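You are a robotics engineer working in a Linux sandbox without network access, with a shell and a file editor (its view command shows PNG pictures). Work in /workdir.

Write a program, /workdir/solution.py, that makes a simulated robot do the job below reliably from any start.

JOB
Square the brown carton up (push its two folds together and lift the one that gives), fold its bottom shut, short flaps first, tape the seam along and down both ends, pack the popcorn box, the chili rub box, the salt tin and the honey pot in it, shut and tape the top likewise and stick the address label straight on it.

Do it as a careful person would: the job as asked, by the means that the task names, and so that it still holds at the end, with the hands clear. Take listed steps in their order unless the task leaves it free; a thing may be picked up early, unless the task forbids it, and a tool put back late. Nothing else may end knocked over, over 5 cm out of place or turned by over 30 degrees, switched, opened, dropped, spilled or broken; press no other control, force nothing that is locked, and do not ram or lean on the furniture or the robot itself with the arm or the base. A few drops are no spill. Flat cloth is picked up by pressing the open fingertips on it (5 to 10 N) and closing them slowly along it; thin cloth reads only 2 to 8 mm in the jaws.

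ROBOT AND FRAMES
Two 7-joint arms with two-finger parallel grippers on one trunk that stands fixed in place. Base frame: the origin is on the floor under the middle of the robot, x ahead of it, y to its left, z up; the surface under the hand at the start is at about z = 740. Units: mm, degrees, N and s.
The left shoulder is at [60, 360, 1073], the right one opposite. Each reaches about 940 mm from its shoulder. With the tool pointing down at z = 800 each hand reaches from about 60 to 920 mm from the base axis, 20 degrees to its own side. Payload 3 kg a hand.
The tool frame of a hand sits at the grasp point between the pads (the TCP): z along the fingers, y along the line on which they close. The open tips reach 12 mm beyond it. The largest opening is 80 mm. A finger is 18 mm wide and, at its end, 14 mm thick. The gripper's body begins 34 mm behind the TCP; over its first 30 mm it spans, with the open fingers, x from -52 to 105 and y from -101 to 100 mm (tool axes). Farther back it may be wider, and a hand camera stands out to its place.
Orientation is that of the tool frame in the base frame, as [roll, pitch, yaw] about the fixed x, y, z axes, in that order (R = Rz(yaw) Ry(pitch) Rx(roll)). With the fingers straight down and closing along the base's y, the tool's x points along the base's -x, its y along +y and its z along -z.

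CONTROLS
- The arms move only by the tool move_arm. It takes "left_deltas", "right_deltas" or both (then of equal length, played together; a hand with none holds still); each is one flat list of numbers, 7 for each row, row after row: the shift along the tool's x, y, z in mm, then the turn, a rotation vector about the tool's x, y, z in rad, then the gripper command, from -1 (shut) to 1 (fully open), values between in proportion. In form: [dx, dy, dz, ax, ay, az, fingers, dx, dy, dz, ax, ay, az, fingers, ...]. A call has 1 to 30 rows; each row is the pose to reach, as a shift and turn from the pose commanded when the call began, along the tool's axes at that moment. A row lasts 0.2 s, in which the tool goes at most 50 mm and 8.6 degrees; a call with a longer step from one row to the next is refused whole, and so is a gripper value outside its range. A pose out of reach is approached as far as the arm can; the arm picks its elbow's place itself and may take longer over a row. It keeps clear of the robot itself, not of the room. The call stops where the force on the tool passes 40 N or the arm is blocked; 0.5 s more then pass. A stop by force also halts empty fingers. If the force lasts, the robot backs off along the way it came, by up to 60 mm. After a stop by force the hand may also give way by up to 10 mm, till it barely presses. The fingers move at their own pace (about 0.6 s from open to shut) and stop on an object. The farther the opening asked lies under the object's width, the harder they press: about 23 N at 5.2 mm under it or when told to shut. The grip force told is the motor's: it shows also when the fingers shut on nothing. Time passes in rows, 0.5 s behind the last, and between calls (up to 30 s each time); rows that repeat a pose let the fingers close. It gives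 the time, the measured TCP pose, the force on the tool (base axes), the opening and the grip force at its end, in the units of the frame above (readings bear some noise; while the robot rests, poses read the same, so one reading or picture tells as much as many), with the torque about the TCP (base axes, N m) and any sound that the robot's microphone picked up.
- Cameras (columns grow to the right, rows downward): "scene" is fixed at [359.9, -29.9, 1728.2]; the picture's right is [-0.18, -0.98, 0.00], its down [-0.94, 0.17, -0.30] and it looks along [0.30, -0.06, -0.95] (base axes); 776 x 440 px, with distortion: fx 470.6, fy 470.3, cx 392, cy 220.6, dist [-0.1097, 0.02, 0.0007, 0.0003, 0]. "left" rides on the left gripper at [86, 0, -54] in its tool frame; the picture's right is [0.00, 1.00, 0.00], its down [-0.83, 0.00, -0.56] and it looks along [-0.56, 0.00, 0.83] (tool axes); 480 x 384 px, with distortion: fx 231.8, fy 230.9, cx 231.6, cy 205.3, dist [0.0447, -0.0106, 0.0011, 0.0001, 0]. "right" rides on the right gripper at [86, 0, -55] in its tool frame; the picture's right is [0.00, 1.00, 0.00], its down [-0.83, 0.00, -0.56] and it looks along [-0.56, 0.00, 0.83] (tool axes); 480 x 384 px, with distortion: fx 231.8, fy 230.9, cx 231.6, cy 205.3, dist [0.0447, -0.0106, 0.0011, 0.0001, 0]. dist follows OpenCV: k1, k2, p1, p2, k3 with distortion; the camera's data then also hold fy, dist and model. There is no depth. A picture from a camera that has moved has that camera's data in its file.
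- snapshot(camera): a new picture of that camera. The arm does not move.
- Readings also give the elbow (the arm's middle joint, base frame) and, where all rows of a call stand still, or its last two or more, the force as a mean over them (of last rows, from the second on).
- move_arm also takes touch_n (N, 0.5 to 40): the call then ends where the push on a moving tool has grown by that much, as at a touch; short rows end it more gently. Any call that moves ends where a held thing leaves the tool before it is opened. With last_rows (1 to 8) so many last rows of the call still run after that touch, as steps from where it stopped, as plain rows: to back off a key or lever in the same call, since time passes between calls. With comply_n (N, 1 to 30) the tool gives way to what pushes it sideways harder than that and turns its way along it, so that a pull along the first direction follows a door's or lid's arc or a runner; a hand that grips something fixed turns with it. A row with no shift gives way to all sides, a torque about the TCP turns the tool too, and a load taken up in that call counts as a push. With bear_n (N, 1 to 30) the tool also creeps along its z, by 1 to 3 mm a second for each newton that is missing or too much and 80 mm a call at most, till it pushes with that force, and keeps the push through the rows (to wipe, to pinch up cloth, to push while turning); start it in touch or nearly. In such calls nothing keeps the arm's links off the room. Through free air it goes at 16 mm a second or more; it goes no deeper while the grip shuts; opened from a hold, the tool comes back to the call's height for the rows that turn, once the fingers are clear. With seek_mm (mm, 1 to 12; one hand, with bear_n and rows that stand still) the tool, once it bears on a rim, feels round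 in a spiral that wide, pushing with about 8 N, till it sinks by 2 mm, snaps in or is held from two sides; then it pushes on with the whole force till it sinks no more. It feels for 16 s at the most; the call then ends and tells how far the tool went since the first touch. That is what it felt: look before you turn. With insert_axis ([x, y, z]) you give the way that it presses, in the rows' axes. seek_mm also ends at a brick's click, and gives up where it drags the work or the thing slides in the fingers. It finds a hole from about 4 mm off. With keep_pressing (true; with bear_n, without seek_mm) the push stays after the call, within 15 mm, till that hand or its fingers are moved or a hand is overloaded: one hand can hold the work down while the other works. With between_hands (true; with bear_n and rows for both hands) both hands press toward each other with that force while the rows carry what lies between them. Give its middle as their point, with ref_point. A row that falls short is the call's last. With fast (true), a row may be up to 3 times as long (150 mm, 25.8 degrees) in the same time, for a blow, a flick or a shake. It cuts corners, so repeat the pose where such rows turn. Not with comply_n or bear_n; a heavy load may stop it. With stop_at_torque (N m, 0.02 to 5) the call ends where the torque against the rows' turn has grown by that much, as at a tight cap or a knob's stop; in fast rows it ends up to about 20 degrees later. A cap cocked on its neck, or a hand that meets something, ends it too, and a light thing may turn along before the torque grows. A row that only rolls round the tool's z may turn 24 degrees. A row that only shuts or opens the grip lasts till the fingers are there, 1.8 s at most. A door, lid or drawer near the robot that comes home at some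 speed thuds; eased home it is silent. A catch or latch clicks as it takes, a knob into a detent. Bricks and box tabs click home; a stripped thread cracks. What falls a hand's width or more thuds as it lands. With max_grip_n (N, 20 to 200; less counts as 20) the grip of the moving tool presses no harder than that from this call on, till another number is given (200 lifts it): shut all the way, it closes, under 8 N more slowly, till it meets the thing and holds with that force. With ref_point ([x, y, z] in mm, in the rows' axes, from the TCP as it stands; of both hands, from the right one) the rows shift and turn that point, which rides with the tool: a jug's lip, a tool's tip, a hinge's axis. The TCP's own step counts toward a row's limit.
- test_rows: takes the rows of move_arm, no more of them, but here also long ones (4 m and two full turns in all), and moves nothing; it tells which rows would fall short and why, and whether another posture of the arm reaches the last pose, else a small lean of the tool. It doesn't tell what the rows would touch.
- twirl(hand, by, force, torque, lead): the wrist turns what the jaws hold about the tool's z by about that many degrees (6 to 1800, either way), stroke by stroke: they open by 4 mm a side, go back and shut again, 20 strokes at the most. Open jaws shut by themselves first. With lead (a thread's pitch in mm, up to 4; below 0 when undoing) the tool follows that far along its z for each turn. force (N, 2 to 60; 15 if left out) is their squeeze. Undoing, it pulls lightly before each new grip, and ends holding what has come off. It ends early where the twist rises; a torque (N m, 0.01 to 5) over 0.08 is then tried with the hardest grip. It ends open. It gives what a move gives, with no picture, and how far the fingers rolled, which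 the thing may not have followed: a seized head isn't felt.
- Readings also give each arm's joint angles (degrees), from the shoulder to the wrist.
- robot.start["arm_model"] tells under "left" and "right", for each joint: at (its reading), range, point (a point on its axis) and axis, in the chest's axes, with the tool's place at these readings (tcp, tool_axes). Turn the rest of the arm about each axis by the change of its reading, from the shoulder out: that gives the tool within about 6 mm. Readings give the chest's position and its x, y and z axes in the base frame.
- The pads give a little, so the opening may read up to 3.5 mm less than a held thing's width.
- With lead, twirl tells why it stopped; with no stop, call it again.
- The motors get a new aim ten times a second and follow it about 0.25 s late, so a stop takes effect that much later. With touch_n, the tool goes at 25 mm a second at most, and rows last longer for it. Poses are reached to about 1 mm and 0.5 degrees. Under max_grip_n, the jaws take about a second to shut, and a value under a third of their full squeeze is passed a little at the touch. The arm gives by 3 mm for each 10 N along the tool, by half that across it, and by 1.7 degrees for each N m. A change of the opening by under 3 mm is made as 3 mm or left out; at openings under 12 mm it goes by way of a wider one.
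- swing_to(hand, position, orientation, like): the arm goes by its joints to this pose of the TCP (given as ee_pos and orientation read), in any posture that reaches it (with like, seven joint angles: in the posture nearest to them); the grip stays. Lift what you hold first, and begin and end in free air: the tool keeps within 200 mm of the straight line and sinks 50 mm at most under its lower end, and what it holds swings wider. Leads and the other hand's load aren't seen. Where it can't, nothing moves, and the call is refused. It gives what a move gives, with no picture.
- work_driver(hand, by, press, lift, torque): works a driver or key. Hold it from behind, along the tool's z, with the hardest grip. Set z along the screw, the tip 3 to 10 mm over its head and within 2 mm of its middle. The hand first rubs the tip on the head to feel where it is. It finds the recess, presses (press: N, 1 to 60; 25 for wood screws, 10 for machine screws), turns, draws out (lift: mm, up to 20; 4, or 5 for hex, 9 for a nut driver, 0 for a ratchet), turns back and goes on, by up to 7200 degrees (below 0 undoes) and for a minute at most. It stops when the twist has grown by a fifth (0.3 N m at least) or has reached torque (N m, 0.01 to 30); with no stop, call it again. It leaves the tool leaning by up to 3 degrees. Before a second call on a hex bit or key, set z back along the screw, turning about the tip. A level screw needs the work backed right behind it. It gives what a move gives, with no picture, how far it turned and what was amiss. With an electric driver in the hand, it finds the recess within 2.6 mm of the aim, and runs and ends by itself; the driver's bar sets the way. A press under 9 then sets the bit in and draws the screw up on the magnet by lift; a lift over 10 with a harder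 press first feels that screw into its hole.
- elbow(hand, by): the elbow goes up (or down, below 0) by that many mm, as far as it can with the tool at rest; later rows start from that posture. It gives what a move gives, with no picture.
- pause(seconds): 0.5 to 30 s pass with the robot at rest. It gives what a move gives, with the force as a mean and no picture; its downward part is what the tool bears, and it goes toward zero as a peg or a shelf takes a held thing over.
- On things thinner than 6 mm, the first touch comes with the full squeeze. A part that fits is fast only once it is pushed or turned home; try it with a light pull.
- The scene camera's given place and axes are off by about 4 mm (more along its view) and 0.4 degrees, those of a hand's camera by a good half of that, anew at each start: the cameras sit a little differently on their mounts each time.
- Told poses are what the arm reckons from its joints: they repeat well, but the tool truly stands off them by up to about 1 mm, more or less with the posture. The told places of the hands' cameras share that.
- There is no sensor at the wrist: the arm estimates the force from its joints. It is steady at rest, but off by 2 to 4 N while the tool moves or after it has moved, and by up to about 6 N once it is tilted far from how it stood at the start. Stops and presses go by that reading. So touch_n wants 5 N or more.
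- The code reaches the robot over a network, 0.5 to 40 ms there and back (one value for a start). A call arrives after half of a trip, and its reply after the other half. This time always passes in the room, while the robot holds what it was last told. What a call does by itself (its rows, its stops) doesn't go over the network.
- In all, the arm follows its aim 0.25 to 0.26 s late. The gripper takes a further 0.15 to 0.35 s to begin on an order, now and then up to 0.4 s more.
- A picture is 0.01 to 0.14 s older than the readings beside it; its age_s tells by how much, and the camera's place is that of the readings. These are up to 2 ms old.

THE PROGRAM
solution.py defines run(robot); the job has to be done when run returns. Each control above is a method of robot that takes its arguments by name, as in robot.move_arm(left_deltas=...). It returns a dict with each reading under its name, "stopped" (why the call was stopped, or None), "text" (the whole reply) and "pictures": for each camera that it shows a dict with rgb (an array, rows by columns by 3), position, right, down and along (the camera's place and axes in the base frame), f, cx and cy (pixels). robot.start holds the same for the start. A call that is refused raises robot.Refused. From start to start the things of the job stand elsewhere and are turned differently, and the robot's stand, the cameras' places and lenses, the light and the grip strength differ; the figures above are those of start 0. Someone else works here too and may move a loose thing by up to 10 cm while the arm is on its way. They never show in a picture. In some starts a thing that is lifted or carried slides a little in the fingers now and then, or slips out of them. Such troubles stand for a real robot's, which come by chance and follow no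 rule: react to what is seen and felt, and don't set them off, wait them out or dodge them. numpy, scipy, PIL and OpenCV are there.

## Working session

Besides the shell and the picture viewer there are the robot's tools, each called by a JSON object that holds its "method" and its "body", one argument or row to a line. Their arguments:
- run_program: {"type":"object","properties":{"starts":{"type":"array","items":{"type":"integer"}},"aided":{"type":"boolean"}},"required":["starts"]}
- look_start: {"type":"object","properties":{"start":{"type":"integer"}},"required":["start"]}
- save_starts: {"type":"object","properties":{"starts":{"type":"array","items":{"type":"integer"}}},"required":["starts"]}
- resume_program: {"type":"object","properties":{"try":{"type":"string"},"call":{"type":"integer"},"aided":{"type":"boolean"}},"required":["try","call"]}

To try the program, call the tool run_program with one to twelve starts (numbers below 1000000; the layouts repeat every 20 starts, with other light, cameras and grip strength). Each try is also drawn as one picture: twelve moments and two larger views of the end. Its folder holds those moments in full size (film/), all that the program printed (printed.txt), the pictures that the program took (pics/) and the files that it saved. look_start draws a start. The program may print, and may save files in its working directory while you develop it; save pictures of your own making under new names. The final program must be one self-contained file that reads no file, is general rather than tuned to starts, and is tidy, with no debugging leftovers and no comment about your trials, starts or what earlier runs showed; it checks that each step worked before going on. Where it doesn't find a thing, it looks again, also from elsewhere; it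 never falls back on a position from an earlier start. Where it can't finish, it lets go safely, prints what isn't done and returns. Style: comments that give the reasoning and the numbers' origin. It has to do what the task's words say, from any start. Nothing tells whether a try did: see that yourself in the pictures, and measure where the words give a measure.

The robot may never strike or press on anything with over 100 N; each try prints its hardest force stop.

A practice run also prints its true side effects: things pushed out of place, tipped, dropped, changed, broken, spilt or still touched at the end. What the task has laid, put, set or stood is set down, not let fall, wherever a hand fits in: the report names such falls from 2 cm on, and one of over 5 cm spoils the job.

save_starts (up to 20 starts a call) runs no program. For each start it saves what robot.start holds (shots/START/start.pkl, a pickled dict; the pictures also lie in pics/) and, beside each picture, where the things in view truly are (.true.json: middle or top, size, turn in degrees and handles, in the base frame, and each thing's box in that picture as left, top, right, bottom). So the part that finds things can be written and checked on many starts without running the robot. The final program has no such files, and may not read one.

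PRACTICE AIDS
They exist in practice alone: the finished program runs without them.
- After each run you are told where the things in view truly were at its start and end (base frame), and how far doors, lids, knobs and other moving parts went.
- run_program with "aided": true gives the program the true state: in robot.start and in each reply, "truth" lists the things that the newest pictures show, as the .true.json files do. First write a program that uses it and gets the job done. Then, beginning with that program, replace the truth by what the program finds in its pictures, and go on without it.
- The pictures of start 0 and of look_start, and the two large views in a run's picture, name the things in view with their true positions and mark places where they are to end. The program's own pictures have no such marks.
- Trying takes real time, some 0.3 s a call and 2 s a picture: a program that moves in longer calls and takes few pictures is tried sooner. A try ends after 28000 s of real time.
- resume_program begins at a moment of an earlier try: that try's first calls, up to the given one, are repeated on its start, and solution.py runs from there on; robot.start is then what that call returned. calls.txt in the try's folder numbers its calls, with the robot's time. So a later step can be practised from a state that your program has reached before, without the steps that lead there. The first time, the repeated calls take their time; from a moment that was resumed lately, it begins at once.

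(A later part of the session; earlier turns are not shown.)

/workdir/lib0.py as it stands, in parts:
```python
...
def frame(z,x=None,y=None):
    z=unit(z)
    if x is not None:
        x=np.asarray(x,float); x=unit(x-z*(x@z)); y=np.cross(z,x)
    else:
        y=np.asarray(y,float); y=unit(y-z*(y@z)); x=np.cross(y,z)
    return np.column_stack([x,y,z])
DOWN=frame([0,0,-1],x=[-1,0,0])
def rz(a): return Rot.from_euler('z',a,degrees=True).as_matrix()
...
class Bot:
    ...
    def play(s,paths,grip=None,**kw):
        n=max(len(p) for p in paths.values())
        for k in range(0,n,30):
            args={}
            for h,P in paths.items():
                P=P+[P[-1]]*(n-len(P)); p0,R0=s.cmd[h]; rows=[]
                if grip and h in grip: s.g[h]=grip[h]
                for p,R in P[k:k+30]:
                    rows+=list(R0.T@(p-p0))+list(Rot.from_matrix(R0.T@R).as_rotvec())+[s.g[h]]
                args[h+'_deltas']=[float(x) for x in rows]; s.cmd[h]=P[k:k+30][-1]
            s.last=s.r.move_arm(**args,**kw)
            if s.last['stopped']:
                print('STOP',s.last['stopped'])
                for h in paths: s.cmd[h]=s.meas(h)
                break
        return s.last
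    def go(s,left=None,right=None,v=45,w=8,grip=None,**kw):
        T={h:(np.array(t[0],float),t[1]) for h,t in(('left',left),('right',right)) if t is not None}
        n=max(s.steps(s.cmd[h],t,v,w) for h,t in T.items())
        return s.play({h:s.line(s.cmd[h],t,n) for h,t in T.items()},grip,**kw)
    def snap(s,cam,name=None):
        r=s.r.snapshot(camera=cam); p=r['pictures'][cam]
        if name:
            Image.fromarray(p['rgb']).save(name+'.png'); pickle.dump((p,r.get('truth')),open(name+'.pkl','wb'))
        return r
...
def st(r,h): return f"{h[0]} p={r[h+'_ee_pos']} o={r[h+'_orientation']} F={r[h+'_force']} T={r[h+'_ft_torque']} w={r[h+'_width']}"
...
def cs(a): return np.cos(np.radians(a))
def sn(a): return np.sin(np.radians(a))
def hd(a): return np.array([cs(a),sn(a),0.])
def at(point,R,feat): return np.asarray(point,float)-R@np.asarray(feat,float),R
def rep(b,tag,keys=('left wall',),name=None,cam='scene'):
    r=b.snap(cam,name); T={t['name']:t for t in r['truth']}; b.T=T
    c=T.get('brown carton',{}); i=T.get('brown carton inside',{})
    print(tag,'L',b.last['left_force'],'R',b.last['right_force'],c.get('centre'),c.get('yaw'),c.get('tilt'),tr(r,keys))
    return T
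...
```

View /workdir/v/m1.png

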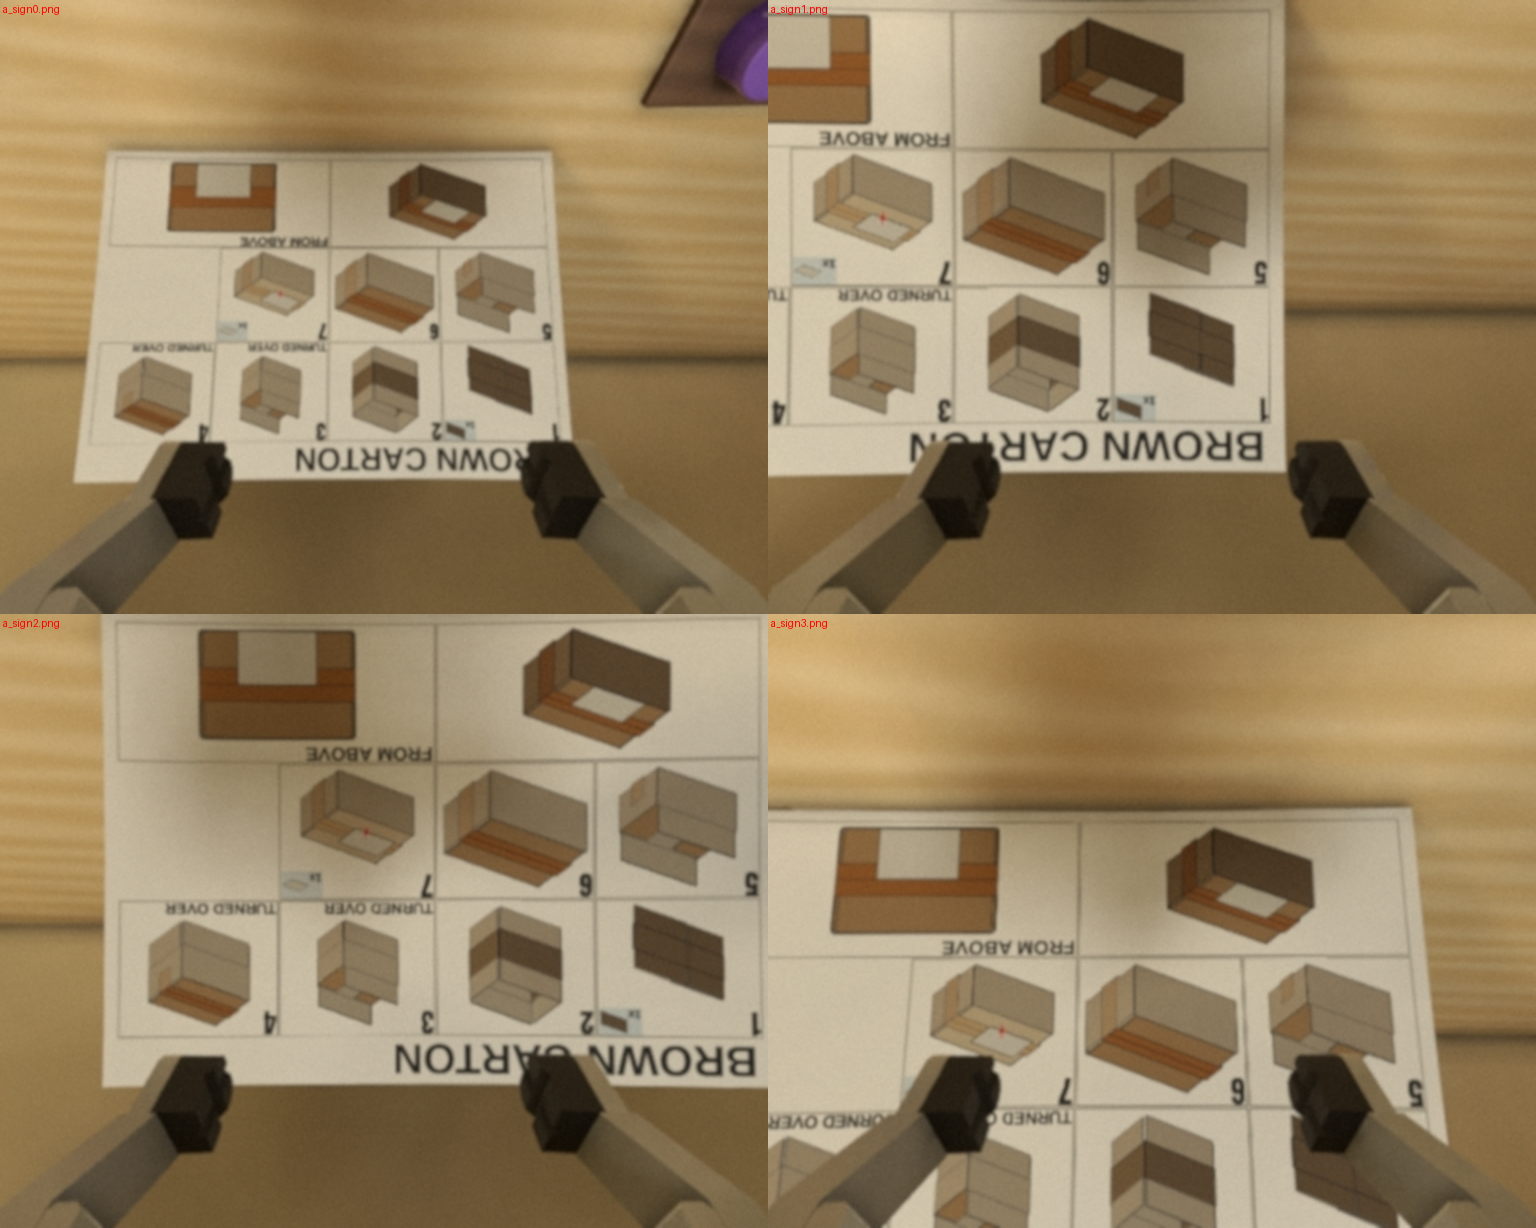

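```bash
cd /workdir; cat > solution.py <<'EOF'
import sys; sys.path.insert(0,'/workdir')
from lib0 import *
def run(robot):
    b=Bot(robot)
    u=hd(-90); A=np.array([640,-282,740.])-110*u
    def L(th,du=0,lean=15,h=0):
        du+=min(0,70*cs(th)/sn(th)-26.5)
        R=frame(sn(lean)*u-cs(lean)*Z,x=-u); return at(A+u*(du-1)+Z*(1.5+18*sn(lean)+h),R,[-9,0,12])
    def R2(th,du,lean=12,h=0):
        R=frame(-sn(lean)*u-cs(lean)*Z,y=-u)
        top=7+150*sn(th); low=top-80*sn(lean)
        return at(A+u*(221+150*cs(th)+du+min(10,max(0,-(top-low)*cs(th)/sn(th))))+Z*(low+h),R,[0,-40,12])
    b.go(left=L(10),right=R2(12,15,h=50),grip={'right':1}); b.go(right=R2(12,15),v=15)
    ts=np.linspace(12,92,22)
    b.via({'left':[L(t,2) for t in ts],'right':[R2(t,-2,12,1) for t in ts]},1)
    rep(b,'92')
    b.go(right=R2(92,-2,12,-8),v=2); rep(b,'press')
    b.go(left=L(92,-20),v=5); b.go(left=L(92,-150,15,200)); rep(b,'alone',name='alone')
    t0=92
    for t1 in (110,125,140,155,168,176):
        ts=np.linspace(t0,t1,6); t0=t1
        b.via({'right':[R2(t,-2,12 if t<125 else max(2,12-(t-125)/3),-8) for t in ts]},1); rep(b,f'{t1}',name=f'o{t1}')
        if b.last['stopped']: break
    for t1 in (140,110,90,75,60):
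        ts=np.linspace(t0,t1,8); t0=t1
        b.via({'right':[R2(t,-2,12 if t<125 else max(2,12-(t-125)/3),-8 if t>80 else 2) for t in ts]},1); rep(b,f'back{t1}')
    b.go(right=R2(60,40,12,100)); rep(b,'rel',name='rel')
EOF
```

```text
(no output)
```

{"method": "resume_program", "body": {
  "try": "014_start14",
  "call": 21,
  "aided": true
}}

```text
start 14: the program ran to its end; ended at 70 s after 29 calls; force stops 2, the hardest at 49 N; side effects: none; picture: runs/016_start14/film.png
truly, at the start (base frame, mm): brown carton middle [629.0, -185.0, 742.0], turned -90.0 degrees; popcorn box middle [700.0, 32.0, 771.0], turned -90.0 degrees; brown carton inside top [581.0, -185.0, 818.0], turned -90.0 degrees; chili rub box middle [700.0, 138.0, 768.0], turned -90.0 degrees; salt tin middle [796.0, 35.0, 772.0], turned -90.0 degrees; honey pot middle [796.0, 135.0, 775.0], turned -90.0 degrees; address label middle [537.0, 60.0, 815.0], turned -90.0 degrees; brown carton back wall middle [629.0, -335.0, 751.0], turned to 178.0 degrees (shut 90.0, open 0.0); brown carton back bottom flap middle [537.0, -335.0, 751.0], turned to 0.0 degrees (shut 90.0, open 0.0); brown carton back top flap middle [720.0, -335.0, 751.0], turned to 0.0 degrees (shut 90.0, open 0.0); brown carton front bottom flap middle [537.0, -185.0, 742.0], turned to 0.0 degrees (shut 90.0, open 0.0); label feeder middle [563.0, 60.0, 777.0], turned -90.0 degrees; brown carton left bottom flap middle [541.0, -150.0, 748.0], turned to 0.0 degrees (shut 90.0, open 0.0); brown carton left wall middle [629.0, -150.0, 748.0], turned to 2.0 degrees (shut 90.0, open 0.0); brown carton front top flap middle [720.0, -185.0, 742.0], turned to 0.0 degrees (shut 90.0, open 0.0); red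 tape gun middle [659.0, -559.0, 769.0], turned 0.0 degrees
truly, at the end (base frame, mm): brown carton middle [639.0, -290.0, 742.0], turned -89.0 degrees; popcorn box middle [700.0, 32.0, 771.0], turned -90.0 degrees; salt tin middle [796.0, 35.0, 772.0], turned -90.0 degrees; address label middle [537.0, 60.0, 815.0], turned -90.0 degrees; brown carton back wall middle [639.0, -344.0, 885.0], turned to 111.2 degrees (shut 90.0, open 0.0); brown carton right wall middle [640.0, -428.0, 813.0], turned to 68.8 degrees (shut 90.0, open 0.0); brown carton back bottom flap middle [548.0, -345.0, 885.0], turned to 0.0 degrees (shut 90.0, open 0.0); brown carton back top flap middle [730.0, -343.0, 885.0], turned to 0.0 degrees (shut 90.0, open 0.0); brown carton right bottom flap middle [553.0, -429.0, 813.0], turned to -0.0 degrees (shut 90.0, open 0.0); brown carton right top flap middle [728.0, -427.0, 813.0], turned to -0.0 degrees (shut 90.0, open 0.0); label feeder middle [563.0, 60.0, 777.0], turned -90.0 degrees; gift board middle [748.0, 85.0, 746.0], turned -90.0 degrees; brown carton left wall middle [638.0, -205.0, 814.0], turned to 68.8 degrees (shut 90.0, open 0.0); brown carton left top flap middle [725.0, -204.0, 814.0], turned to 0.0 degrees (shut 90.0, open 0.0); brown carton left bottom flap middle [550.0, -206.0, 814.0], turned to 0.0 degrees (shut 90.0, open 0.0); red tape gun middle [639.0, -693.0, 769.0], turned 0.0 degrees
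truly, parts that move: brown carton back wall turns from 90 (shut) to 0 (open) degrees: 178 at the start, 45 to 178 on the way, 111.2 at the end; brown carton back bottom flap turns from 90 (shut) to 0 (open) degrees: 0 at the start, 0 to 0 on the way, 0 at the end; brown carton back top flap turns from 90 (shut) to 0 (open) degrees: 0 at the start, 0 to 0 on the way, 0 at the end; brown carton front bottom flap turns from 90 (shut) to 0 (open) degrees: 0 at the start, 0 to 0.2 on the way, 0.2 at the end; brown carton left bottom flap turns from 90 (shut) to 0 (open) degrees: 0 at the start, 0 to 0 on the way, 0 at the end; brown carton left wall turns from 90 (shut) to 0 (open) degrees: 2 at the start, 2 to 135.1 on the way, 68.8 at the end; brown carton front top flap turns from 90 (shut) to 0 (open) degrees: 0 at the start, 0 to 0.2 on the way, 0.2 at the end; brown carton left top flap turns from 90 (shut) to 0 (open) degrees: 0 at the start, 0 to 0 on the way, 0 at the end
92 L [-0.3, 5.3, 2.8] R [-1.9, -6.2, 1.0] [641.0, -287.0, 742.0] -90.0 0 C left wall:95.0
press L [0.1, 5.9, 1.7] R [-2.4, -3.4, 14.0] [642.0, -288.0, 742.0] -90.0 0 C left wall:95.6
alone L [0.4, -1.9, 0.2] R [-3.0, -1.4, 13.5] [642.0, -288.0, 742.0] -90.0 0 C left wall:96.4
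110 L [0.2, -1.7, 0.1] R [-2.5, -1.3, 4.4] [642.0, -288.0, 742.0] -90.0 0 C left wall:114.7
125 L [0.4, -1.9, 0.3] R [-0.4, -2.5, 1.7] [642.0, -287.0, 742.0] -90.0 0 C left wall:130.4
140 L [0.0, -1.3, 0.0] R [-4.2, -10.9, 30.0] [646.0, -269.0, 742.0] -90.0 0 C left wall:135.1
STOP stopped in row 3 (right hand): the force on the tool passed its limit at 49 N (the readings are from after the stop); the commanded pose is now the measured one
155 L [0.0, -1.3, -0.5] R [-3.0, -1.6, 3.4] [649.0, -264.0, 742.0] -89.0 0 C left wall:135.0
STOP stopped in row 2 (right hand): the force on the tool passed its limit at 44 N (the readings are from after the stop); the commanded pose is now the measured one
back140 L [-0.4, -1.5, -1.3] R [-0.3, -0.3, 4.1] [651.0, -262.0, 742.0] -89.0 0 C left wall:135.0
back110 L [-0.2, -1.4, -1.4] R [-1.6, 2.5, 2.5] [639.0, -291.0, 742.0] -89.0 0 C left wall:118.1
back90 L [-0.4, -1.4, -1.3] R [-3.6, 2.9, 12.9] [639.0, -291.0, 742.0] -89.0 0 C left wall:100.4
back75 L [-0.3, -1.2, -1.2] R [-2.0, -1.0, 7.0] [639.0, -291.0, 742.0] -89.0 0 C left wall:85.0
back60 L [-0.3, -1.3, -1.3] R [-2.1, -3.7, 15.1] [639.0, -291.0, 742.0] -89.0 0 C left wall:69.1
rel L [-0.6, -1.3, -1.8] R [-1.0, 0.0, 0.7] [639.0, -290.0, 742.0] -89.0 0 C left wall:68.8
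```

```bash
cd /workdir; cat runs/016_start14/calls.txt | sed -n 20,42p | tr '\n' ';'; cat > solution.py <<'EOF'
import sys; sys.path.insert(0,'/workdir')
from lib0 import *
def run(robot):
    b=Bot(robot)
    u=hd(-90); A=np.array([642,-288,740.])-110*u
    def R2(th,du,lean=12,h=0):
        R=frame(-sn(lean)*u-cs(lean)*Z,y=-u)
        top=7+150*sn(th); low=top-80*sn(lean)
        return at(A+u*(221+150*cs(th)+du+min(10,max(0,-(top-low)*cs(th)/sn(th))))+Z*(low+h),R,[0,-40,12])
    rep(b,'start')
    t0=130
    for t1 in (124,118,112,106,100,94,88,82,76,70,64,58):
        ts=np.linspace(t0,t1,3); t0=t1
        b.via({'right':[R2(t,0,12,6) for t in ts]},1); rep(b,f'back{t1}')
    b.go(right=R2(58,40,12,100)); rep(b,'rel',name='rel')
    robot.pause(seconds=20); rep(b,'20s')
EOF
```

```text
20 36.5 s move_arm;21 36.6 s snapshot;22 39.5 s move_arm;23 40.9 s move_arm;24 45.8 s move_arm;25 45.9 s snapshot;26 47.4 s move_arm;27 47.4 s snapshot;28 49.0 s move_arm;29 51.6 s move_arm;30 51.6 s snapshot;31 53.6 s move_arm;32 53.6 s snapshot;33 55.6 s move_arm;34 55.6 s snapshot;35 57.6 s move_arm;36 57.6 s snapshot;37 58.9 s move_arm;38 59.0 s snapshot;39 60.1 s move_arm;40 60.2 s snapshot;41 62.3 s move_arm;42 62.3 s snapshot;
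```

{"method": "resume_program", "body": {
  "try": "016_start14",
  "call": 34,
  "aided": true
}}

```text
start 14: the program ran to its end; ended at 92 s after 29 calls; force stops 0; side effects: none; picture: runs/017_start14/film.png
truly, at the start (base frame, mm): brown carton middle [629.0, -185.0, 742.0], turned -90.0 degrees; popcorn box middle [700.0, 32.0, 771.0], turned -90.0 degrees; brown carton inside top [581.0, -185.0, 818.0], turned -90.0 degrees; chili rub box middle [700.0, 138.0, 768.0], turned -90.0 degrees; salt tin middle [796.0, 35.0, 772.0], turned -90.0 degrees; honey pot middle [796.0, 135.0, 775.0], turned -90.0 degrees; address label middle [537.0, 60.0, 815.0], turned -90.0 degrees; brown carton back wall middle [629.0, -335.0, 751.0], turned to 178.0 degrees (shut 90.0, open 0.0); brown carton back bottom flap middle [537.0, -335.0, 751.0], turned to 0.0 degrees (shut 90.0, open 0.0); brown carton back top flap middle [720.0, -335.0, 751.0], turned to 0.0 degrees (shut 90.0, open 0.0); brown carton front bottom flap middle [537.0, -185.0, 742.0], turned to 0.0 degrees (shut 90.0, open 0.0); label feeder middle [563.0, 60.0, 777.0], turned -90.0 degrees; brown carton left bottom flap middle [541.0, -150.0, 748.0], turned to 0.0 degrees (shut 90.0, open 0.0); brown carton left wall middle [629.0, -150.0, 748.0], turned to 2.0 degrees (shut 90.0, open 0.0); brown carton front top flap middle [720.0, -185.0, 742.0], turned to 0.0 degrees (shut 90.0, open 0.0); red tape gun middle [659.0, -559.0, 769.0], turned 0.0 degrees
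truly, at the end (base frame, mm): brown carton middle [642.0, -264.0, 742.0], turned -90.0 degrees; popcorn box middle [700.0, 32.0, 771.0], turned -90.0 degrees; salt tin middle [796.0, 35.0, 772.0], turned -90.0 degrees; address label middle [537.0, 60.0, 815.0], turned -90.0 degrees; brown carton back wall middle [642.0, -333.0, 879.0], turned to 117.4 degrees (shut 90.0, open 0.0); brown carton right wall middle [642.0, -410.0, 809.0], turned to 62.6 degrees (shut 90.0, open 0.0); label feeder middle [563.0, 60.0, 777.0], turned -90.0 degrees; brown carton back bottom flap middle [551.0, -333.0, 879.0], turned to 0.0 degrees (shut 90.0, open 0.0); brown carton back top flap middle [734.0, -333.0, 879.0], turned to 0.0 degrees (shut 90.0, open 0.0); brown carton right bottom flap middle [555.0, -410.0, 809.0], turned to -0.0 degrees (shut 90.0, open 0.0); brown carton right top flap middle [730.0, -410.0, 809.0], turned to -0.0 degrees (shut 90.0, open 0.0); gift board middle [748.0, 85.0, 746.0], turned -90.0 degrees; brown carton left wall middle [643.0, -187.0, 811.0], turned to 62.6 degrees (shut 90.0, open 0.0); brown carton left bottom flap middle [555.0, -187.0, 811.0], turned to 0.0 degrees (shut 90.0, open 0.0); brown carton left top flap middle [730.0, -187.0, 811.0], turned to 0.0 degrees (shut 90.0, open 0.0); red tape gun middle [639.0, -693.0, 769.0], turned 0.0 degrees
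truly, parts that move: brown carton back wall turns from 90 (shut) to 0 (open) degrees: 178 at the start, 49.6 to 178 on the way, 117.4 at the end; brown carton back bottom flap turns from 90 (shut) to 0 (open) degrees: 0 at the start, 0 to 0 on the way, 0 at the end; brown carton back top flap turns from 90 (shut) to 0 (open) degrees: 0 at the start, 0 to 0 on the way, 0 at the end; brown carton front bottom flap turns from 90 (shut) to 0 (open) degrees: 0 at the start, 0 to 0.1 on the way, 0.1 at the end; brown carton left bottom flap turns from 90 (shut) to 0 (open) degrees: 0 at the start, 0 to 0 on the way, 0 at the end; brown carton left wall turns from 90 (shut) to 0 (open) degrees: 2 at the start, 2 to 130.4 on the way, 62.6 at the end; brown carton front top flap turns from 90 (shut) to 0 (open) degrees: 0 at the start, 0 to 0.1 on the way, 0.1 at the end; brown carton left top flap turns from 90 (shut) to 0 (open) degrees: 0 at the start, 0 to 0 on the way, 0 at the end
start L [0.4, -1.8, 0.1] R [-0.6, -2.5, 2.0] [642.0, -287.0, 742.0] -90.0 0 C left wall:130.4
back124 L [0.3, -1.8, 0.2] R [-2.6, 0.3, 1.4] [642.0, -278.0, 742.0] -90.0 0 C left wall:119.8
back118 L [0.4, -1.8, 0.4] R [-3.2, -1.5, 1.4] [642.0, -276.0, 742.0] -90.0 0 C left wall:112.8
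back112 L [0.4, -1.7, 0.4] R [-1.8, -0.6, 0.2] [642.0, -273.0, 742.0] -90.0 0 C left wall:105.5
back106 L [0.4, -1.7, 0.3] R [-1.1, 1.7, -0.2] [642.0, -267.0, 742.0] -90.0 0 C left wall:97.5
back100 L [0.4, -1.9, 0.5] R [-0.4, -0.8, -0.2] [642.0, -266.0, 742.0] -90.0 0 C left wall:91.6
back94 L [0.3, -1.8, 0.4] R [-1.4, 0.1, 0.4] [642.0, -265.0, 742.0] -90.0 0 C left wall:85.7
back88 L [0.3, -1.9, 0.5] R [-1.2, -0.5, 1.1] [642.0, -265.0, 742.0] -90.0 0 C left wall:79.6
back82 L [0.3, -1.9, 0.5] R [-1.4, -0.4, 0.3] [642.0, -265.0, 742.0] -90.0 0 C left wall:73.7
back76 L [0.4, -1.8, 0.6] R [-2.6, 0.4, 1.0] [642.0, -265.0, 742.0] -90.0 0 C left wall:71.1
back70 L [0.4, -1.8, 0.6] R [-2.0, 0.3, 1.5] [642.0, -265.0, 742.0] -90.0 0 C left wall:71.1
back64 L [0.5, -1.7, 0.3] R [-1.9, 0.4, 1.2] [642.0, -265.0, 742.0] -90.0 0 C left wall:68.6
back58 L [0.6, -1.7, 0.3] R [-0.7, -0.2, 3.4] [643.0, -264.0, 742.0] -90.0 0 C left wall:62.8
rel L [0.9, -1.4, 0.6] R [-1.4, 0.8, -1.1] [642.0, -264.0, 742.0] -90.0 0 C left wall:62.6
20s L [0.9, -1.4, 0.6] R [-1.4, 0.8, -1.1] [642.0, -264.0, 742.0] -90.0 0 C left wall:62.6
```

```bash
cd /workdir
tail -1 runs/017_start14/calls.txt; cat > solution.py <<'EOF'
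import sys; sys.path.insert(0,'/workdir')
from lib0 import *
def run(robot):
    b=Bot(robot)
    G=np.array([595,-711,769.])
    b.go(right=(G+[0,0,200],DOWN),left=([642,-100,1000],rz(90)@DOWN),grip={'right':1,'left':1})
    RL=rz(90)@DOWN
    def Lp(t,h): return (np.array([642,-264+110-50-150*cs(t),747+150*sn(t)+12+h]),RL)
    b.go(left=Lp(62.6,50),right=(G+[0,0,60],DOWN)); b.go(left=Lp(62.6,-9),right=(G,DOWN),v=12); rep(b,'press')
    b.via({'left':[Lp(t,-9) for t in np.linspace(62.6,90,8)]},1); T=rep(b,'sq')
    b.grip('right',-1,6); b.go(right=(G+[0,0,80],DOWN),v=20)
    print(st(b.last,'right'))
    R=rz(90)@DOWN
    yw=T['brown carton']['centre'][1]-110
    def gp(x,gap): return (np.array([x-32.5,yw-gap-12-185.5,815]),R)
    b.go(right=gp(590,30),v=25); print(st(b.last,'right')); rep(b,'near',name='t0')
    b.go(right=gp(590,-15),v=4,touch_n=6); print(st(b.last,'right')); r=b.snap('scene','t1'); b.snap('right','t1r')
    print([t for t in r['truth'] if 'tape' in t['name']])
    p0=b.cmd['right'][0]
    for k in range(1,6):
        b.go(right=(p0+[20*k,0,0],R),v=5); print(st(b.last,'right')); r=b.snap('scene',f't{k+1}')
    print(b.last['text'])
    print([t for t in r['truth'] if 'tape' in t['name']])
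EOF
```

```text
63 91.7 s snapshot
```

{"method": "resume_program", "body": {
  "try": "017_start14",
  "call": 61,
  "aided": true
}}

```text
start 14: the program ran to its end; ended at 100 s after 23 calls; force stops 0; side effects: none; picture: runs/018_start14/film.png
truly, at the start (base frame, mm): brown carton middle [629.0, -185.0, 742.0], turned -90.0 degrees; popcorn box middle [700.0, 32.0, 771.0], turned -90.0 degrees; brown carton inside top [581.0, -185.0, 818.0], turned -90.0 degrees; chili rub box middle [700.0, 138.0, 768.0], turned -90.0 degrees; salt tin middle [796.0, 35.0, 772.0], turned -90.0 degrees; honey pot middle [796.0, 135.0, 775.0], turned -90.0 degrees; address label middle [537.0, 60.0, 815.0], turned -90.0 degrees; brown carton back wall middle [629.0, -335.0, 751.0], turned to 178.0 degrees (shut 90.0, open 0.0); brown carton back bottom flap middle [537.0, -335.0, 751.0], turned to 0.0 degrees (shut 90.0, open 0.0); brown carton back top flap middle [720.0, -335.0, 751.0], turned to 0.0 degrees (shut 90.0, open 0.0); brown carton front bottom flap middle [537.0, -185.0, 742.0], turned to 0.0 degrees (shut 90.0, open 0.0); label feeder middle [563.0, 60.0, 777.0], turned -90.0 degrees; brown carton left bottom flap middle [541.0, -150.0, 748.0], turned to 0.0 degrees (shut 90.0, open 0.0); brown carton left wall middle [629.0, -150.0, 748.0], turned to 2.0 degrees (shut 90.0, open 0.0); brown carton front top flap middle [720.0, -185.0, 742.0], turned to 0.0 degrees (shut 90.0, open 0.0); red tape gun middle [659.0, -559.0, 769.0], turned 0.0 degrees
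truly, at the end (base frame, mm): brown carton middle [642.0, -264.0, 742.0], turned -90.0 degrees; popcorn box middle [700.0, 32.0, 771.0], turned -90.0 degrees; chili rub box middle [700.0, 138.0, 768.0], turned -90.0 degrees; salt tin middle [796.0, 35.0, 772.0], turned -90.0 degrees; honey pot middle [796.0, 135.0, 775.0], turned -90.0 degrees; address label middle [537.0, 60.0, 815.0], turned -90.0 degrees; brown carton left wall middle [643.0, -187.0, 811.0], turned to 62.6 degrees (shut 90.0, open 0.0); brown carton right wall middle [642.0, -410.0, 809.0], turned to 62.6 degrees (shut 90.0, open 0.0); brown carton left bottom flap middle [555.0, -187.0, 811.0], turned to 0.0 degrees (shut 90.0, open 0.0); brown carton left top flap middle [730.0, -187.0, 811.0], turned to 0.0 degrees (shut 90.0, open 0.0); brown carton right top flap middle [730.0, -410.0, 809.0], turned to -0.0 degrees (shut 90.0, open 0.0); red tape gun middle [639.0, -693.0, 769.0], turned 0.0 degrees; brown carton right bottom flap middle [555.0, -410.0, 809.0], turned to -0.0 degrees (shut 90.0, open 0.0); brown carton back wall middle [642.0, -333.0, 879.0], turned to 117.4 degrees (shut 90.0, open 0.0); label feeder middle [563.0, 60.0, 777.0], turned -90.0 degrees; brown carton back top flap middle [734.0, -333.0, 879.0], turned to 0.0 degrees (shut 90.0, open 0.0)
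truly, parts that move: brown carton back wall turns from 90 (shut) to 0 (open) degrees: 178 at the start, 49.6 to 178 on the way, 117.4 at the end; brown carton back bottom flap turns from 90 (shut) to 0 (open) degrees: 0 at the start, 0 to 0 on the way, 0 at the end; brown carton back top flap turns from 90 (shut) to 0 (open) degrees: 0 at the start, 0 to 0 on the way, 0 at the end; brown carton front bottom flap turns from 90 (shut) to 0 (open) degrees: 0 at the start, 0 to 0.1 on the way, 0.1 at the end; brown carton left bottom flap turns from 90 (shut) to 0 (open) degrees: 0 at the start, 0 to 0 on the way, 0 at the end; brown carton left wall turns from 90 (shut) to 0 (open) degrees: 2 at the start, 2 to 130.4 on the way, 62.6 at the end; brown carton front top flap turns from 90 (shut) to 0 (open) degrees: 0 at the start, 0 to 0.1 on the way, 0.1 at the end; brown carton right wall turns from 90 (shut) to 0 (open) degrees: 130.4 at the start, 62.6 to 130.4 on the way, 62.6 at the end
press L [-0.7, -0.9, 0.0] R [-1.4, -1.9, 2.6] [642.0, -264.0, 742.0] -90.0 0 C left wall:62.6
sq L [0.8, -1.2, -1.1] R [-1.2, -1.4, 1.4] [642.0, -264.0, 742.0] -90.0 0 C left wall:62.6
r p=[594.8, -710.8, 933.2] o=[179.7, -0.1, -179.8] F=[-1.3, -1.4, 0.0] T=[0.1, -0.06, -0.16] w=0.0
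r p=[558.1, -600.8, 899.3] o=[-179.8, -0.1, -90.0] F=[-3.5, -0.2, 0.8] T=[0.08, -0.43, -0.06] w=0.0
near L [0.8, -1.4, -1.0] R [-3.5, -0.2, 0.8] [642.0, -264.0, 742.0] -90.0 0 C left wall:62.6
r p=[557.5, -556.0, 899.2] o=[-179.9, -0.1, -90.2] F=[-0.8, -1.9, 2.4] T=[0.21, -0.03, -0.05] w=0.0
[{'name': 'red tape gun', 'centre': [639.0, -693.0, 769.0], 'size': [307.0, 125.0, 58.0], 'yaw': 0.0, 'tilt': 0, 'foot_top_z': [740.0, 798.0], 'handles': [[546.0, -710.0, 769.0]]}]
r p=[577.7, -555.9, 899.2] o=[-179.9, -0.1, -90.2] F=[-2.5, -1.5, 2.6] T=[-0.07, -0.21, -0.11] w=0.0
r p=[597.9, -555.9, 899.3] o=[-179.9, -0.1, -90.2] F=[-4.1, -1.1, 0.2] T=[-0.09, -0.39, -0.15] w=0.0
r p=[618.2, -556.4, 898.8] o=[-179.9, -0.1, -90.2] F=[-3.7, -1.5, 1.7] T=[0.07, -0.22, -0.03] w=0.0
r p=[638.0, -556.3, 899.4] o=[-179.9, 0.0, -90.2] F=[-2.0, -0.6, 0.7] T=[-0.1, -0.19, -0.08] w=0.0
r p=[658.1, -556.5, 898.7] o=[-179.9, 0.0, -90.2] F=[-3.6, -2.3, 2.2] T=[0.16, -0.4, -0.11] w=0.0
time: 99.9
left_ee_pos: [640.2, -93.7, 937.4]
left_orientation: [-179.9, 0.0, -89.9]
left_force: [0.2, -1.4, -0.8]
left_ft_torque: [0.13, 0.26, 0.1]
left_width: 79.9
left_finger_force: 0.1
left_joint angles: [-5.3, 84.8, 93.4, 72.0, -86.2, 94.8, -202.9]
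left_elbow: [381.1, 307.0, 1105.8]
right_ee_pos: [658.1, -556.5, 898.7]
right_orientation: [-179.9, 0.0, -90.2]
right_force: [-3.6, -2.3, 2.2]
right_ft_torque: [0.16, -0.4, -0.11]
right_width: 0.0
right_finger_force: 26.6
right_joint angles: [-27.6, 26.4, 10.0, 109.3, -6.3, 44.7, -103.9]
right_elbow: [256.0, -446.0, 1319.9]
right joints allow a turn about the tool's z of: [260.0, -130.0]
chest position: [-0.1, -0.0, 1073.0]
chest axes: [[1.0, 0.0, 0.0], [0.0, 1.0, 0.0], [0.0, 0.0, 1.0]]
[{'name': 'red tape gun', 'centre': [639.0, -693.0, 769.0], 'size': [307.0, 125.0, 58.0], 'yaw': 0.0, 'tilt': 0, 'foot_top_z': [740.0, 798.0], 'handles': [[546.0, -710.0, 769.0]]}]
```

```bash
cd /workdir; cat > solution.py <<'EOF'
import sys; sys.path.insert(0,'/workdir')
from lib0 import *
def run(robot):
    b=Bot(robot)
    G=np.array([595,-711,769.])
    print(b.cmd['left'][0],b.cmd['right'][0])
    b.go(right=(G+[0,0,200],DOWN),left=([642,-100,1000],rz(90)@DOWN),grip={'right':1,'left':1})
    print(b.last['text']); print([k for k in b.last])
    RL=rz(90)@DOWN
    def Lp(t,h): return (np.array([642,-264+110-50-150*cs(t),747+150*sn(t)+12+h]),RL)
    b.go(left=Lp(62.6,50),right=(G+[0,0,60],DOWN));     print(b.last['text'])
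EOF
```

```text
(no output)
```

{"method": "resume_program", "body": {
  "try": "017_start14",
  "call": 61,
  "aided": true
}}

```text
start 14: the program ran to its end; ended at 78 s after 2 calls; force stops 0; side effects: none; picture: runs/019_start14/film.png
truly, at the start (base frame, mm): brown carton middle [629.0, -185.0, 742.0], turned -90.0 degrees; popcorn box middle [700.0, 32.0, 771.0], turned -90.0 degrees; brown carton inside top [581.0, -185.0, 818.0], turned -90.0 degrees; chili rub box middle [700.0, 138.0, 768.0], turned -90.0 degrees; salt tin middle [796.0, 35.0, 772.0], turned -90.0 degrees; honey pot middle [796.0, 135.0, 775.0], turned -90.0 degrees; address label middle [537.0, 60.0, 815.0], turned -90.0 degrees; brown carton back wall middle [629.0, -335.0, 751.0], turned to 178.0 degrees (shut 90.0, open 0.0); brown carton back bottom flap middle [537.0, -335.0, 751.0], turned to 0.0 degrees (shut 90.0, open 0.0); brown carton back top flap middle [720.0, -335.0, 751.0], turned to 0.0 degrees (shut 90.0, open 0.0); brown carton front bottom flap middle [537.0, -185.0, 742.0], turned to 0.0 degrees (shut 90.0, open 0.0); label feeder middle [563.0, 60.0, 777.0], turned -90.0 degrees; brown carton left bottom flap middle [541.0, -150.0, 748.0], turned to 0.0 degrees (shut 90.0, open 0.0); brown carton left wall middle [629.0, -150.0, 748.0], turned to 2.0 degrees (shut 90.0, open 0.0); brown carton front top flap middle [720.0, -185.0, 742.0], turned to 0.0 degrees (shut 90.0, open 0.0); red tape gun middle [659.0, -559.0, 769.0], turned 0.0 degrees
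truly, at the end (base frame, mm): brown carton middle [642.0, -264.0, 742.0], turned -90.0 degrees; popcorn box middle [700.0, 32.0, 771.0], turned -90.0 degrees; chili rub box middle [700.0, 138.0, 768.0], turned -90.0 degrees; salt tin middle [796.0, 35.0, 772.0], turned -90.0 degrees; honey pot middle [796.0, 135.0, 775.0], turned -90.0 degrees; address label middle [537.0, 60.0, 815.0], turned -90.0 degrees; red tape gun middle [639.0, -693.0, 769.0], turned 0.0 degrees; brown carton left wall middle [643.0, -187.0, 811.0], turned to 62.6 degrees (shut 90.0, open 0.0); brown carton left bottom flap middle [555.0, -187.0, 811.0], turned to 0.0 degrees (shut 90.0, open 0.0); brown carton left top flap middle [730.0, -187.0, 811.0], turned to 0.0 degrees (shut 90.0, open 0.0); brown carton back wall middle [642.0, -333.0, 879.0], turned to 117.4 degrees (shut 90.0, open 0.0); brown carton back bottom flap middle [551.0, -333.0, 879.0], turned to 0.0 degrees (shut 90.0, open 0.0); brown carton back top flap middle [734.0, -333.0, 879.0], turned to 0.0 degrees (shut 90.0, open 0.0); sachet middle [638.0, -870.0, 751.0], turned -90.0 degrees; brown carton front bottom flap middle [551.0, -264.0, 742.0], turned to 0.1 degrees (shut 90.0, open 0.0); brown carton front top flap middle [734.0, -264.0, 742.0], turned to 0.1 degrees (shut 90.0, open 0.0)
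truly, parts that move: brown carton back wall turns from 90 (shut) to 0 (open) degrees: 178 at the start, 117.4 to 178 on the way, 117.4 at the end; brown carton back bottom flap turns from 90 (shut) to 0 (open) degrees: 0 at the start, 0 to 0 on the way, 0 at the end; brown carton back top flap turns from 90 (shut) to 0 (open) degrees: 0 at the start, 0 to 0 on the way, 0 at the end; brown carton front bottom flap turns from 90 (shut) to 0 (open) degrees: 0 at the start, 0 to 0.1 on the way, 0.1 at the end; brown carton left bottom flap turns from 90 (shut) to 0 (open) degrees: 0 at the start, 0 to 0 on the way, 0 at the end; brown carton left wall turns from 90 (shut) to 0 (open) degrees: 2 at the start, 2 to 62.6 on the way, 62.6 at the end; brown carton front top flap turns from 90 (shut) to 0 (open) degrees: 0 at the start, 0 to 0.1 on the way, 0.1 at the end; brown carton right wall turns from 90 (shut) to 0 (open) degrees: 62.6 at the start, 62.6 to 62.6 on the way, 62.6 at the end
[641.5  19.5 954.7] [ 641.1 -482.3  977.1]
time: 76.2
left_ee_pos: [641.9, -100.3, 1001.4]
left_orientation: [-179.9, -0.3, -90.1]
left_force: [-1.1, -0.9, 0.6]
left_ft_torque: [0.09, -0.03, -0.17]
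left_width: 79.9
left_finger_force: 0.0
left_joint angles: [-0.4, 62.6, 71.7, 67.7, -57.6, 84.9, -208.8]
left_elbow: [353.1, 284.1, 1196.0]
right_ee_pos: [595.3, -710.6, 968.8]
right_orientation: [179.6, -0.1, -179.8]
right_force: [-2.4, -0.1, 1.4]
right_ft_torque: [-0.07, -0.17, 0.0]
right_width: 79.9
right_finger_force: 0.0
right_joint angles: [-27.8, 22.0, -6.1, 104.1, 3.1, 54.3, -35.4]
right_elbow: [228.0, -458.0, 1334.9]
left joints allow a turn about the tool's z of: [0.0, -340.0]
right joints allow a turn about the tool's z of: [180.0, -180.0]
chest position: [-0.3, -0.1, 1073.0]
chest axes: [[1.0, 0.0001, 0.0001], [-0.0001, 1.0, 0.0001], [-0.0001, -0.0001, 1.0]]
['stopped', 'text', 'time', 'left_ee_pos', 'left_orientation', 'left_force', 'left_ft_torque', 'left_width', 'left_finger_force', 'left_joint angles', 'left_elbow', 'right_ee_pos', 'right_orientation', 'right_force', 'right_ft_torque', 'right_width', 'right_finger_force', 'right_joint angles', 'right_elbow', "left joints allow a turn about the tool's z of", "right joints allow a turn about the tool's z of", 'chest position', 'chest axes', 'truth', 'pictures']
time: 78.1
left_ee_pos: [640.7, -162.8, 980.1]
left_orientation: [-179.9, 0.1, -89.9]
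left_force: [0.4, -1.3, 1.1]
left_ft_torque: [0.16, 0.2, 0.05]
left_width: 79.9
left_finger_force: 0.0
left_joint angles: [13.7, 83.1, 97.0, 47.2, -89.7, 99.8, -208.6]
left_elbow: [343.9, 206.1, 1121.1]
left hand out of reach, approached as far as the arm can: row 2 (row 2: joint 7 at its end (1 is at the shoulder); short by 6.0 mm and 0.0 degrees)
right_ee_pos: [595.7, -710.5, 912.6]
right_orientation: [179.6, -0.1, -179.8]
right_force: [-1.9, -1.5, 1.1]
right_ft_torque: [0.13, -0.13, -0.1]
right_width: 79.9
right_finger_force: 0.1
right_joint angles: [-28.0, 26.6, -5.7, 106.1, 3.8, 47.8, -35.8]
right_elbow: [246.1, -468.1, 1318.9]
left joints allow a turn about the tool's z of: [0.0, -320.0]
right joints allow a turn about the tool's z of: [180.0, -210.0]
chest position: [-0.1, -0.0, 1073.0]
chest axes: [[1.0, 0.0, 0.0], [0.0, 1.0, 0.0], [0.0, 0.0, 1.0]]
```

```bash
cd /workdir
python3 - <<'EOF'
s=open('lib0.py').read()
s=s.replace("""            if s.last['stopped']:
                print('STOP',s.last['stopped'])""","""            short=[l for l in s.last['text'].split('\\n') if 'out of reach' in l]
            if short and not s.last['stopped']: s.last['stopped']=short[0]
            if s.last['stopped']:
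                print('STOP',s.last['stopped'][:150])""")
open('lib0.py','w').write(s)
EOF
cat > solution.py <<'EOF'
import sys; sys.path.insert(0,'/workdir')
from lib0 import *
def run(robot):
    b=Bot(robot)
    G=np.array([595,-711,769.])
    RL=rz(-90)@DOWN
    b.go(right=(G+[0,0,200],DOWN),left=([642,-100,1000],RL),grip={'right':1,'left':1})
    def Lp(t,h): return (np.array([642,-264+110-50-150*cs(t),747+150*sn(t)+12+h]),RL)
    b.go(left=Lp(62.6,50),right=(G+[0,0,60],DOWN)); b.go(left=Lp(62.6,-9),right=(G,DOWN),v=12); rep(b,'press')
    b.via({'left':[Lp(t,-9) for t in np.linspace(62.6,90,8)]},1); T=rep(b,'sq')
    b.grip('right',-1,6); b.go(right=(G+[0,0,80],DOWN),v=20)
    print(st(b.last,'right'))
    R=rz(90)@DOWN
    yw=T['brown carton']['centre'][1]-110
    def gp(x,gap): return (np.array([x-32.5,yw-gap-12-185.5,815]),R)
    b.go(right=gp(590,30),v=25); print(st(b.last,'right')); rep(b,'near',name='t0')
    b.go(right=gp(590,-15),v=4,touch_n=6); print(st(b.last,'right')); r=b.snap('scene','t1'); b.snap('right','t1r')
    p0=b.cmd['right'][0]
    for k in range(1,6):
        b.go(right=(p0+[20*k,0,0],R),v=5); print(st(b.last,'right')); r=b.snap('scene',f't{k+1}')
    print([t for t in r['truth'] if 'tape' in t['name']])
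EOF
```

```text
(no output)
```

{"method": "resume_program", "body": {
  "try": "017_start14",
  "call": 61,
  "aided": true
}}

```text
start 14: the program ran to its end; ended at 96 s after 23 calls; force stops 0; side effects: none; picture: runs/020_start14/film.png
truly, at the start (base frame, mm): brown carton middle [629.0, -185.0, 742.0], turned -90.0 degrees; popcorn box middle [700.0, 32.0, 771.0], turned -90.0 degrees; brown carton inside top [581.0, -185.0, 818.0], turned -90.0 degrees; chili rub box middle [700.0, 138.0, 768.0], turned -90.0 degrees; salt tin middle [796.0, 35.0, 772.0], turned -90.0 degrees; honey pot middle [796.0, 135.0, 775.0], turned -90.0 degrees; address label middle [537.0, 60.0, 815.0], turned -90.0 degrees; brown carton back wall middle [629.0, -335.0, 751.0], turned to 178.0 degrees (shut 90.0, open 0.0); brown carton back bottom flap middle [537.0, -335.0, 751.0], turned to 0.0 degrees (shut 90.0, open 0.0); brown carton back top flap middle [720.0, -335.0, 751.0], turned to 0.0 degrees (shut 90.0, open 0.0); brown carton front bottom flap middle [537.0, -185.0, 742.0], turned to 0.0 degrees (shut 90.0, open 0.0); label feeder middle [563.0, 60.0, 777.0], turned -90.0 degrees; brown carton left bottom flap middle [541.0, -150.0, 748.0], turned to 0.0 degrees (shut 90.0, open 0.0); brown carton left wall middle [629.0, -150.0, 748.0], turned to 2.0 degrees (shut 90.0, open 0.0); brown carton front top flap middle [720.0, -185.0, 742.0], turned to 0.0 degrees (shut 90.0, open 0.0); red tape gun middle [659.0, -559.0, 769.0], turned 0.0 degrees
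truly, at the end (base frame, mm): brown carton middle [642.0, -264.0, 742.0], turned -90.0 degrees; popcorn box middle [700.0, 32.0, 771.0], turned -90.0 degrees; chili rub box middle [700.0, 138.0, 768.0], turned -90.0 degrees; salt tin middle [796.0, 35.0, 772.0], turned -90.0 degrees; honey pot middle [796.0, 135.0, 775.0], turned -90.0 degrees; address label middle [537.0, 60.0, 815.0], turned -90.0 degrees; red tape gun middle [639.0, -693.0, 769.0], turned 0.0 degrees; brown carton right wall middle [642.0, -410.0, 809.0], turned to 62.6 degrees (shut 90.0, open 0.0); brown carton left wall middle [643.0, -187.0, 811.0], turned to 62.6 degrees (shut 90.0, open 0.0); brown carton right top flap middle [730.0, -410.0, 809.0], turned to -0.0 degrees (shut 90.0, open 0.0); brown carton back wall middle [642.0, -333.0, 879.0], turned to 117.4 degrees (shut 90.0, open 0.0); brown carton left bottom flap middle [555.0, -187.0, 811.0], turned to 0.0 degrees (shut 90.0, open 0.0); brown carton left top flap middle [730.0, -187.0, 811.0], turned to 0.0 degrees (shut 90.0, open 0.0); brown carton right bottom flap middle [555.0, -410.0, 809.0], turned to -0.0 degrees (shut 90.0, open 0.0); brown carton back bottom flap middle [551.0, -333.0, 879.0], turned to 0.0 degrees (shut 90.0, open 0.0); brown carton back top flap middle [734.0, -333.0, 879.0], turned to 0.0 degrees (shut 90.0, open 0.0)
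truly, parts that move: brown carton back wall turns from 90 (shut) to 0 (open) degrees: 178 at the start, 117.4 to 178 on the way, 117.4 at the end; brown carton back bottom flap turns from 90 (shut) to 0 (open) degrees: 0 at the start, 0 to 0 on the way, 0 at the end; brown carton back top flap turns from 90 (shut) to 0 (open) degrees: 0 at the start, 0 to 0 on the way, 0 at the end; brown carton front bottom flap turns from 90 (shut) to 0 (open) degrees: 0 at the start, 0 to 0.1 on the way, 0.1 at the end; brown carton left bottom flap turns from 90 (shut) to 0 (open) degrees: 0 at the start, 0 to 0 on the way, 0 at the end; brown carton left wall turns from 90 (shut) to 0 (open) degrees: 2 at the start, 2 to 62.6 on the way, 62.6 at the end; brown carton front top flap turns from 90 (shut) to 0 (open) degrees: 0 at the start, 0 to 0.1 on the way, 0.1 at the end; brown carton right wall turns from 90 (shut) to 0 (open) degrees: 62.6 at the start, 62.6 to 62.6 on the way, 62.6 at the end
STOP left hand out of reach, approached as far as the arm can: row 3 (row 3: the arm is stretched; short by 13.0 mm and 0.0 degrees)
STOP left hand out of reach, approached as far as the arm can: row 1 (row 1: the arm is stretched; short by 9.0 mm and 0.0 degrees)
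press L [0.7, 0.3, 0.9] R [-2.8, -1.4, 1.9] [642.0, -264.0, 742.0] -90.0 0 C left wall:62.6
STOP left hand out of reach, approached as far as the arm can: row 1 (row 1: the arm is stretched; short by 36.0 mm and 0.0 degrees)
sq L [0.5, -1.2, 0.5] R [-2.7, -1.4, 1.8] [642.0, -264.0, 742.0] -90.0 0 C left wall:62.6
r p=[595.1, -711.5, 849.1] o=[-179.9, 0.0, 179.9] F=[-1.1, -2.5, 1.9] T=[0.26, -0.16, -0.13] w=0.0
r p=[557.6, -601.4, 813.5] o=[-179.9, 0.2, -90.2] F=[-3.4, -0.9, 0.7] T=[-0.01, -0.34, 0.02] w=0.0
near L [0.9, -1.2, -0.6] R [-3.4, -0.9, 0.7] [642.0, -264.0, 742.0] -90.0 0 C left wall:62.6
r p=[557.4, -556.9, 814.5] o=[-179.9, 0.1, -90.1] F=[-2.3, -0.3, 2.3] T=[-0.08, -0.33, -0.11] w=0.0
r p=[577.2, -556.0, 814.2] o=[-179.9, 0.2, -90.2] F=[-3.6, -1.7, 1.2] T=[0.07, -0.41, 0.08] w=0.0
r p=[597.4, -556.8, 814.4] o=[180.0, 0.2, -90.1] F=[-2.5, -0.9, 1.8] T=[0.01, -0.29, -0.07] w=0.0
r p=[618.0, -556.5, 814.1] o=[-179.9, 0.2, -90.2] F=[-2.8, -1.2, 2.2] T=[-0.01, -0.25, -0.02] w=0.0
r p=[637.7, -556.3, 813.9] o=[-179.9, 0.2, -90.2] F=[-1.9, -0.5, 1.7] T=[-0.04, -0.02, -0.13] w=0.0
r p=[657.4, -556.8, 814.1] o=[-180.0, 0.2, -90.1] F=[-3.1, -1.0, 1.4] T=[-0.07, -0.26, -0.1] w=0.0
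[{'name': 'red tape gun', 'centre': [639.0, -693.0, 769.0], 'size': [307.0, 125.0, 58.0], 'yaw': 0.0, 'tilt': 0, 'foot_top_z': [740.0, 798.0], 'handles': [[546.0, -710.0, 769.0]]}]
```

```bash
cd /workdir
python3 - <<'EOF'
s=open('solution.py').read()
s=s.replace("RL=rz(-90)@DOWN","RL=frame([0,-sn(35),-cs(35)],x=[0,1,0])")
s=s.replace("return (np.array([642,-264+110-50-150*cs(t),747+150*sn(t)+12+h]),RL)","return at([642,-264+110-40-150*cs(t),747+150*sn(t)+h],RL,[-9,0,12])")
open('solution.py','w').write(s)
EOF
```

```text
(no output)
```

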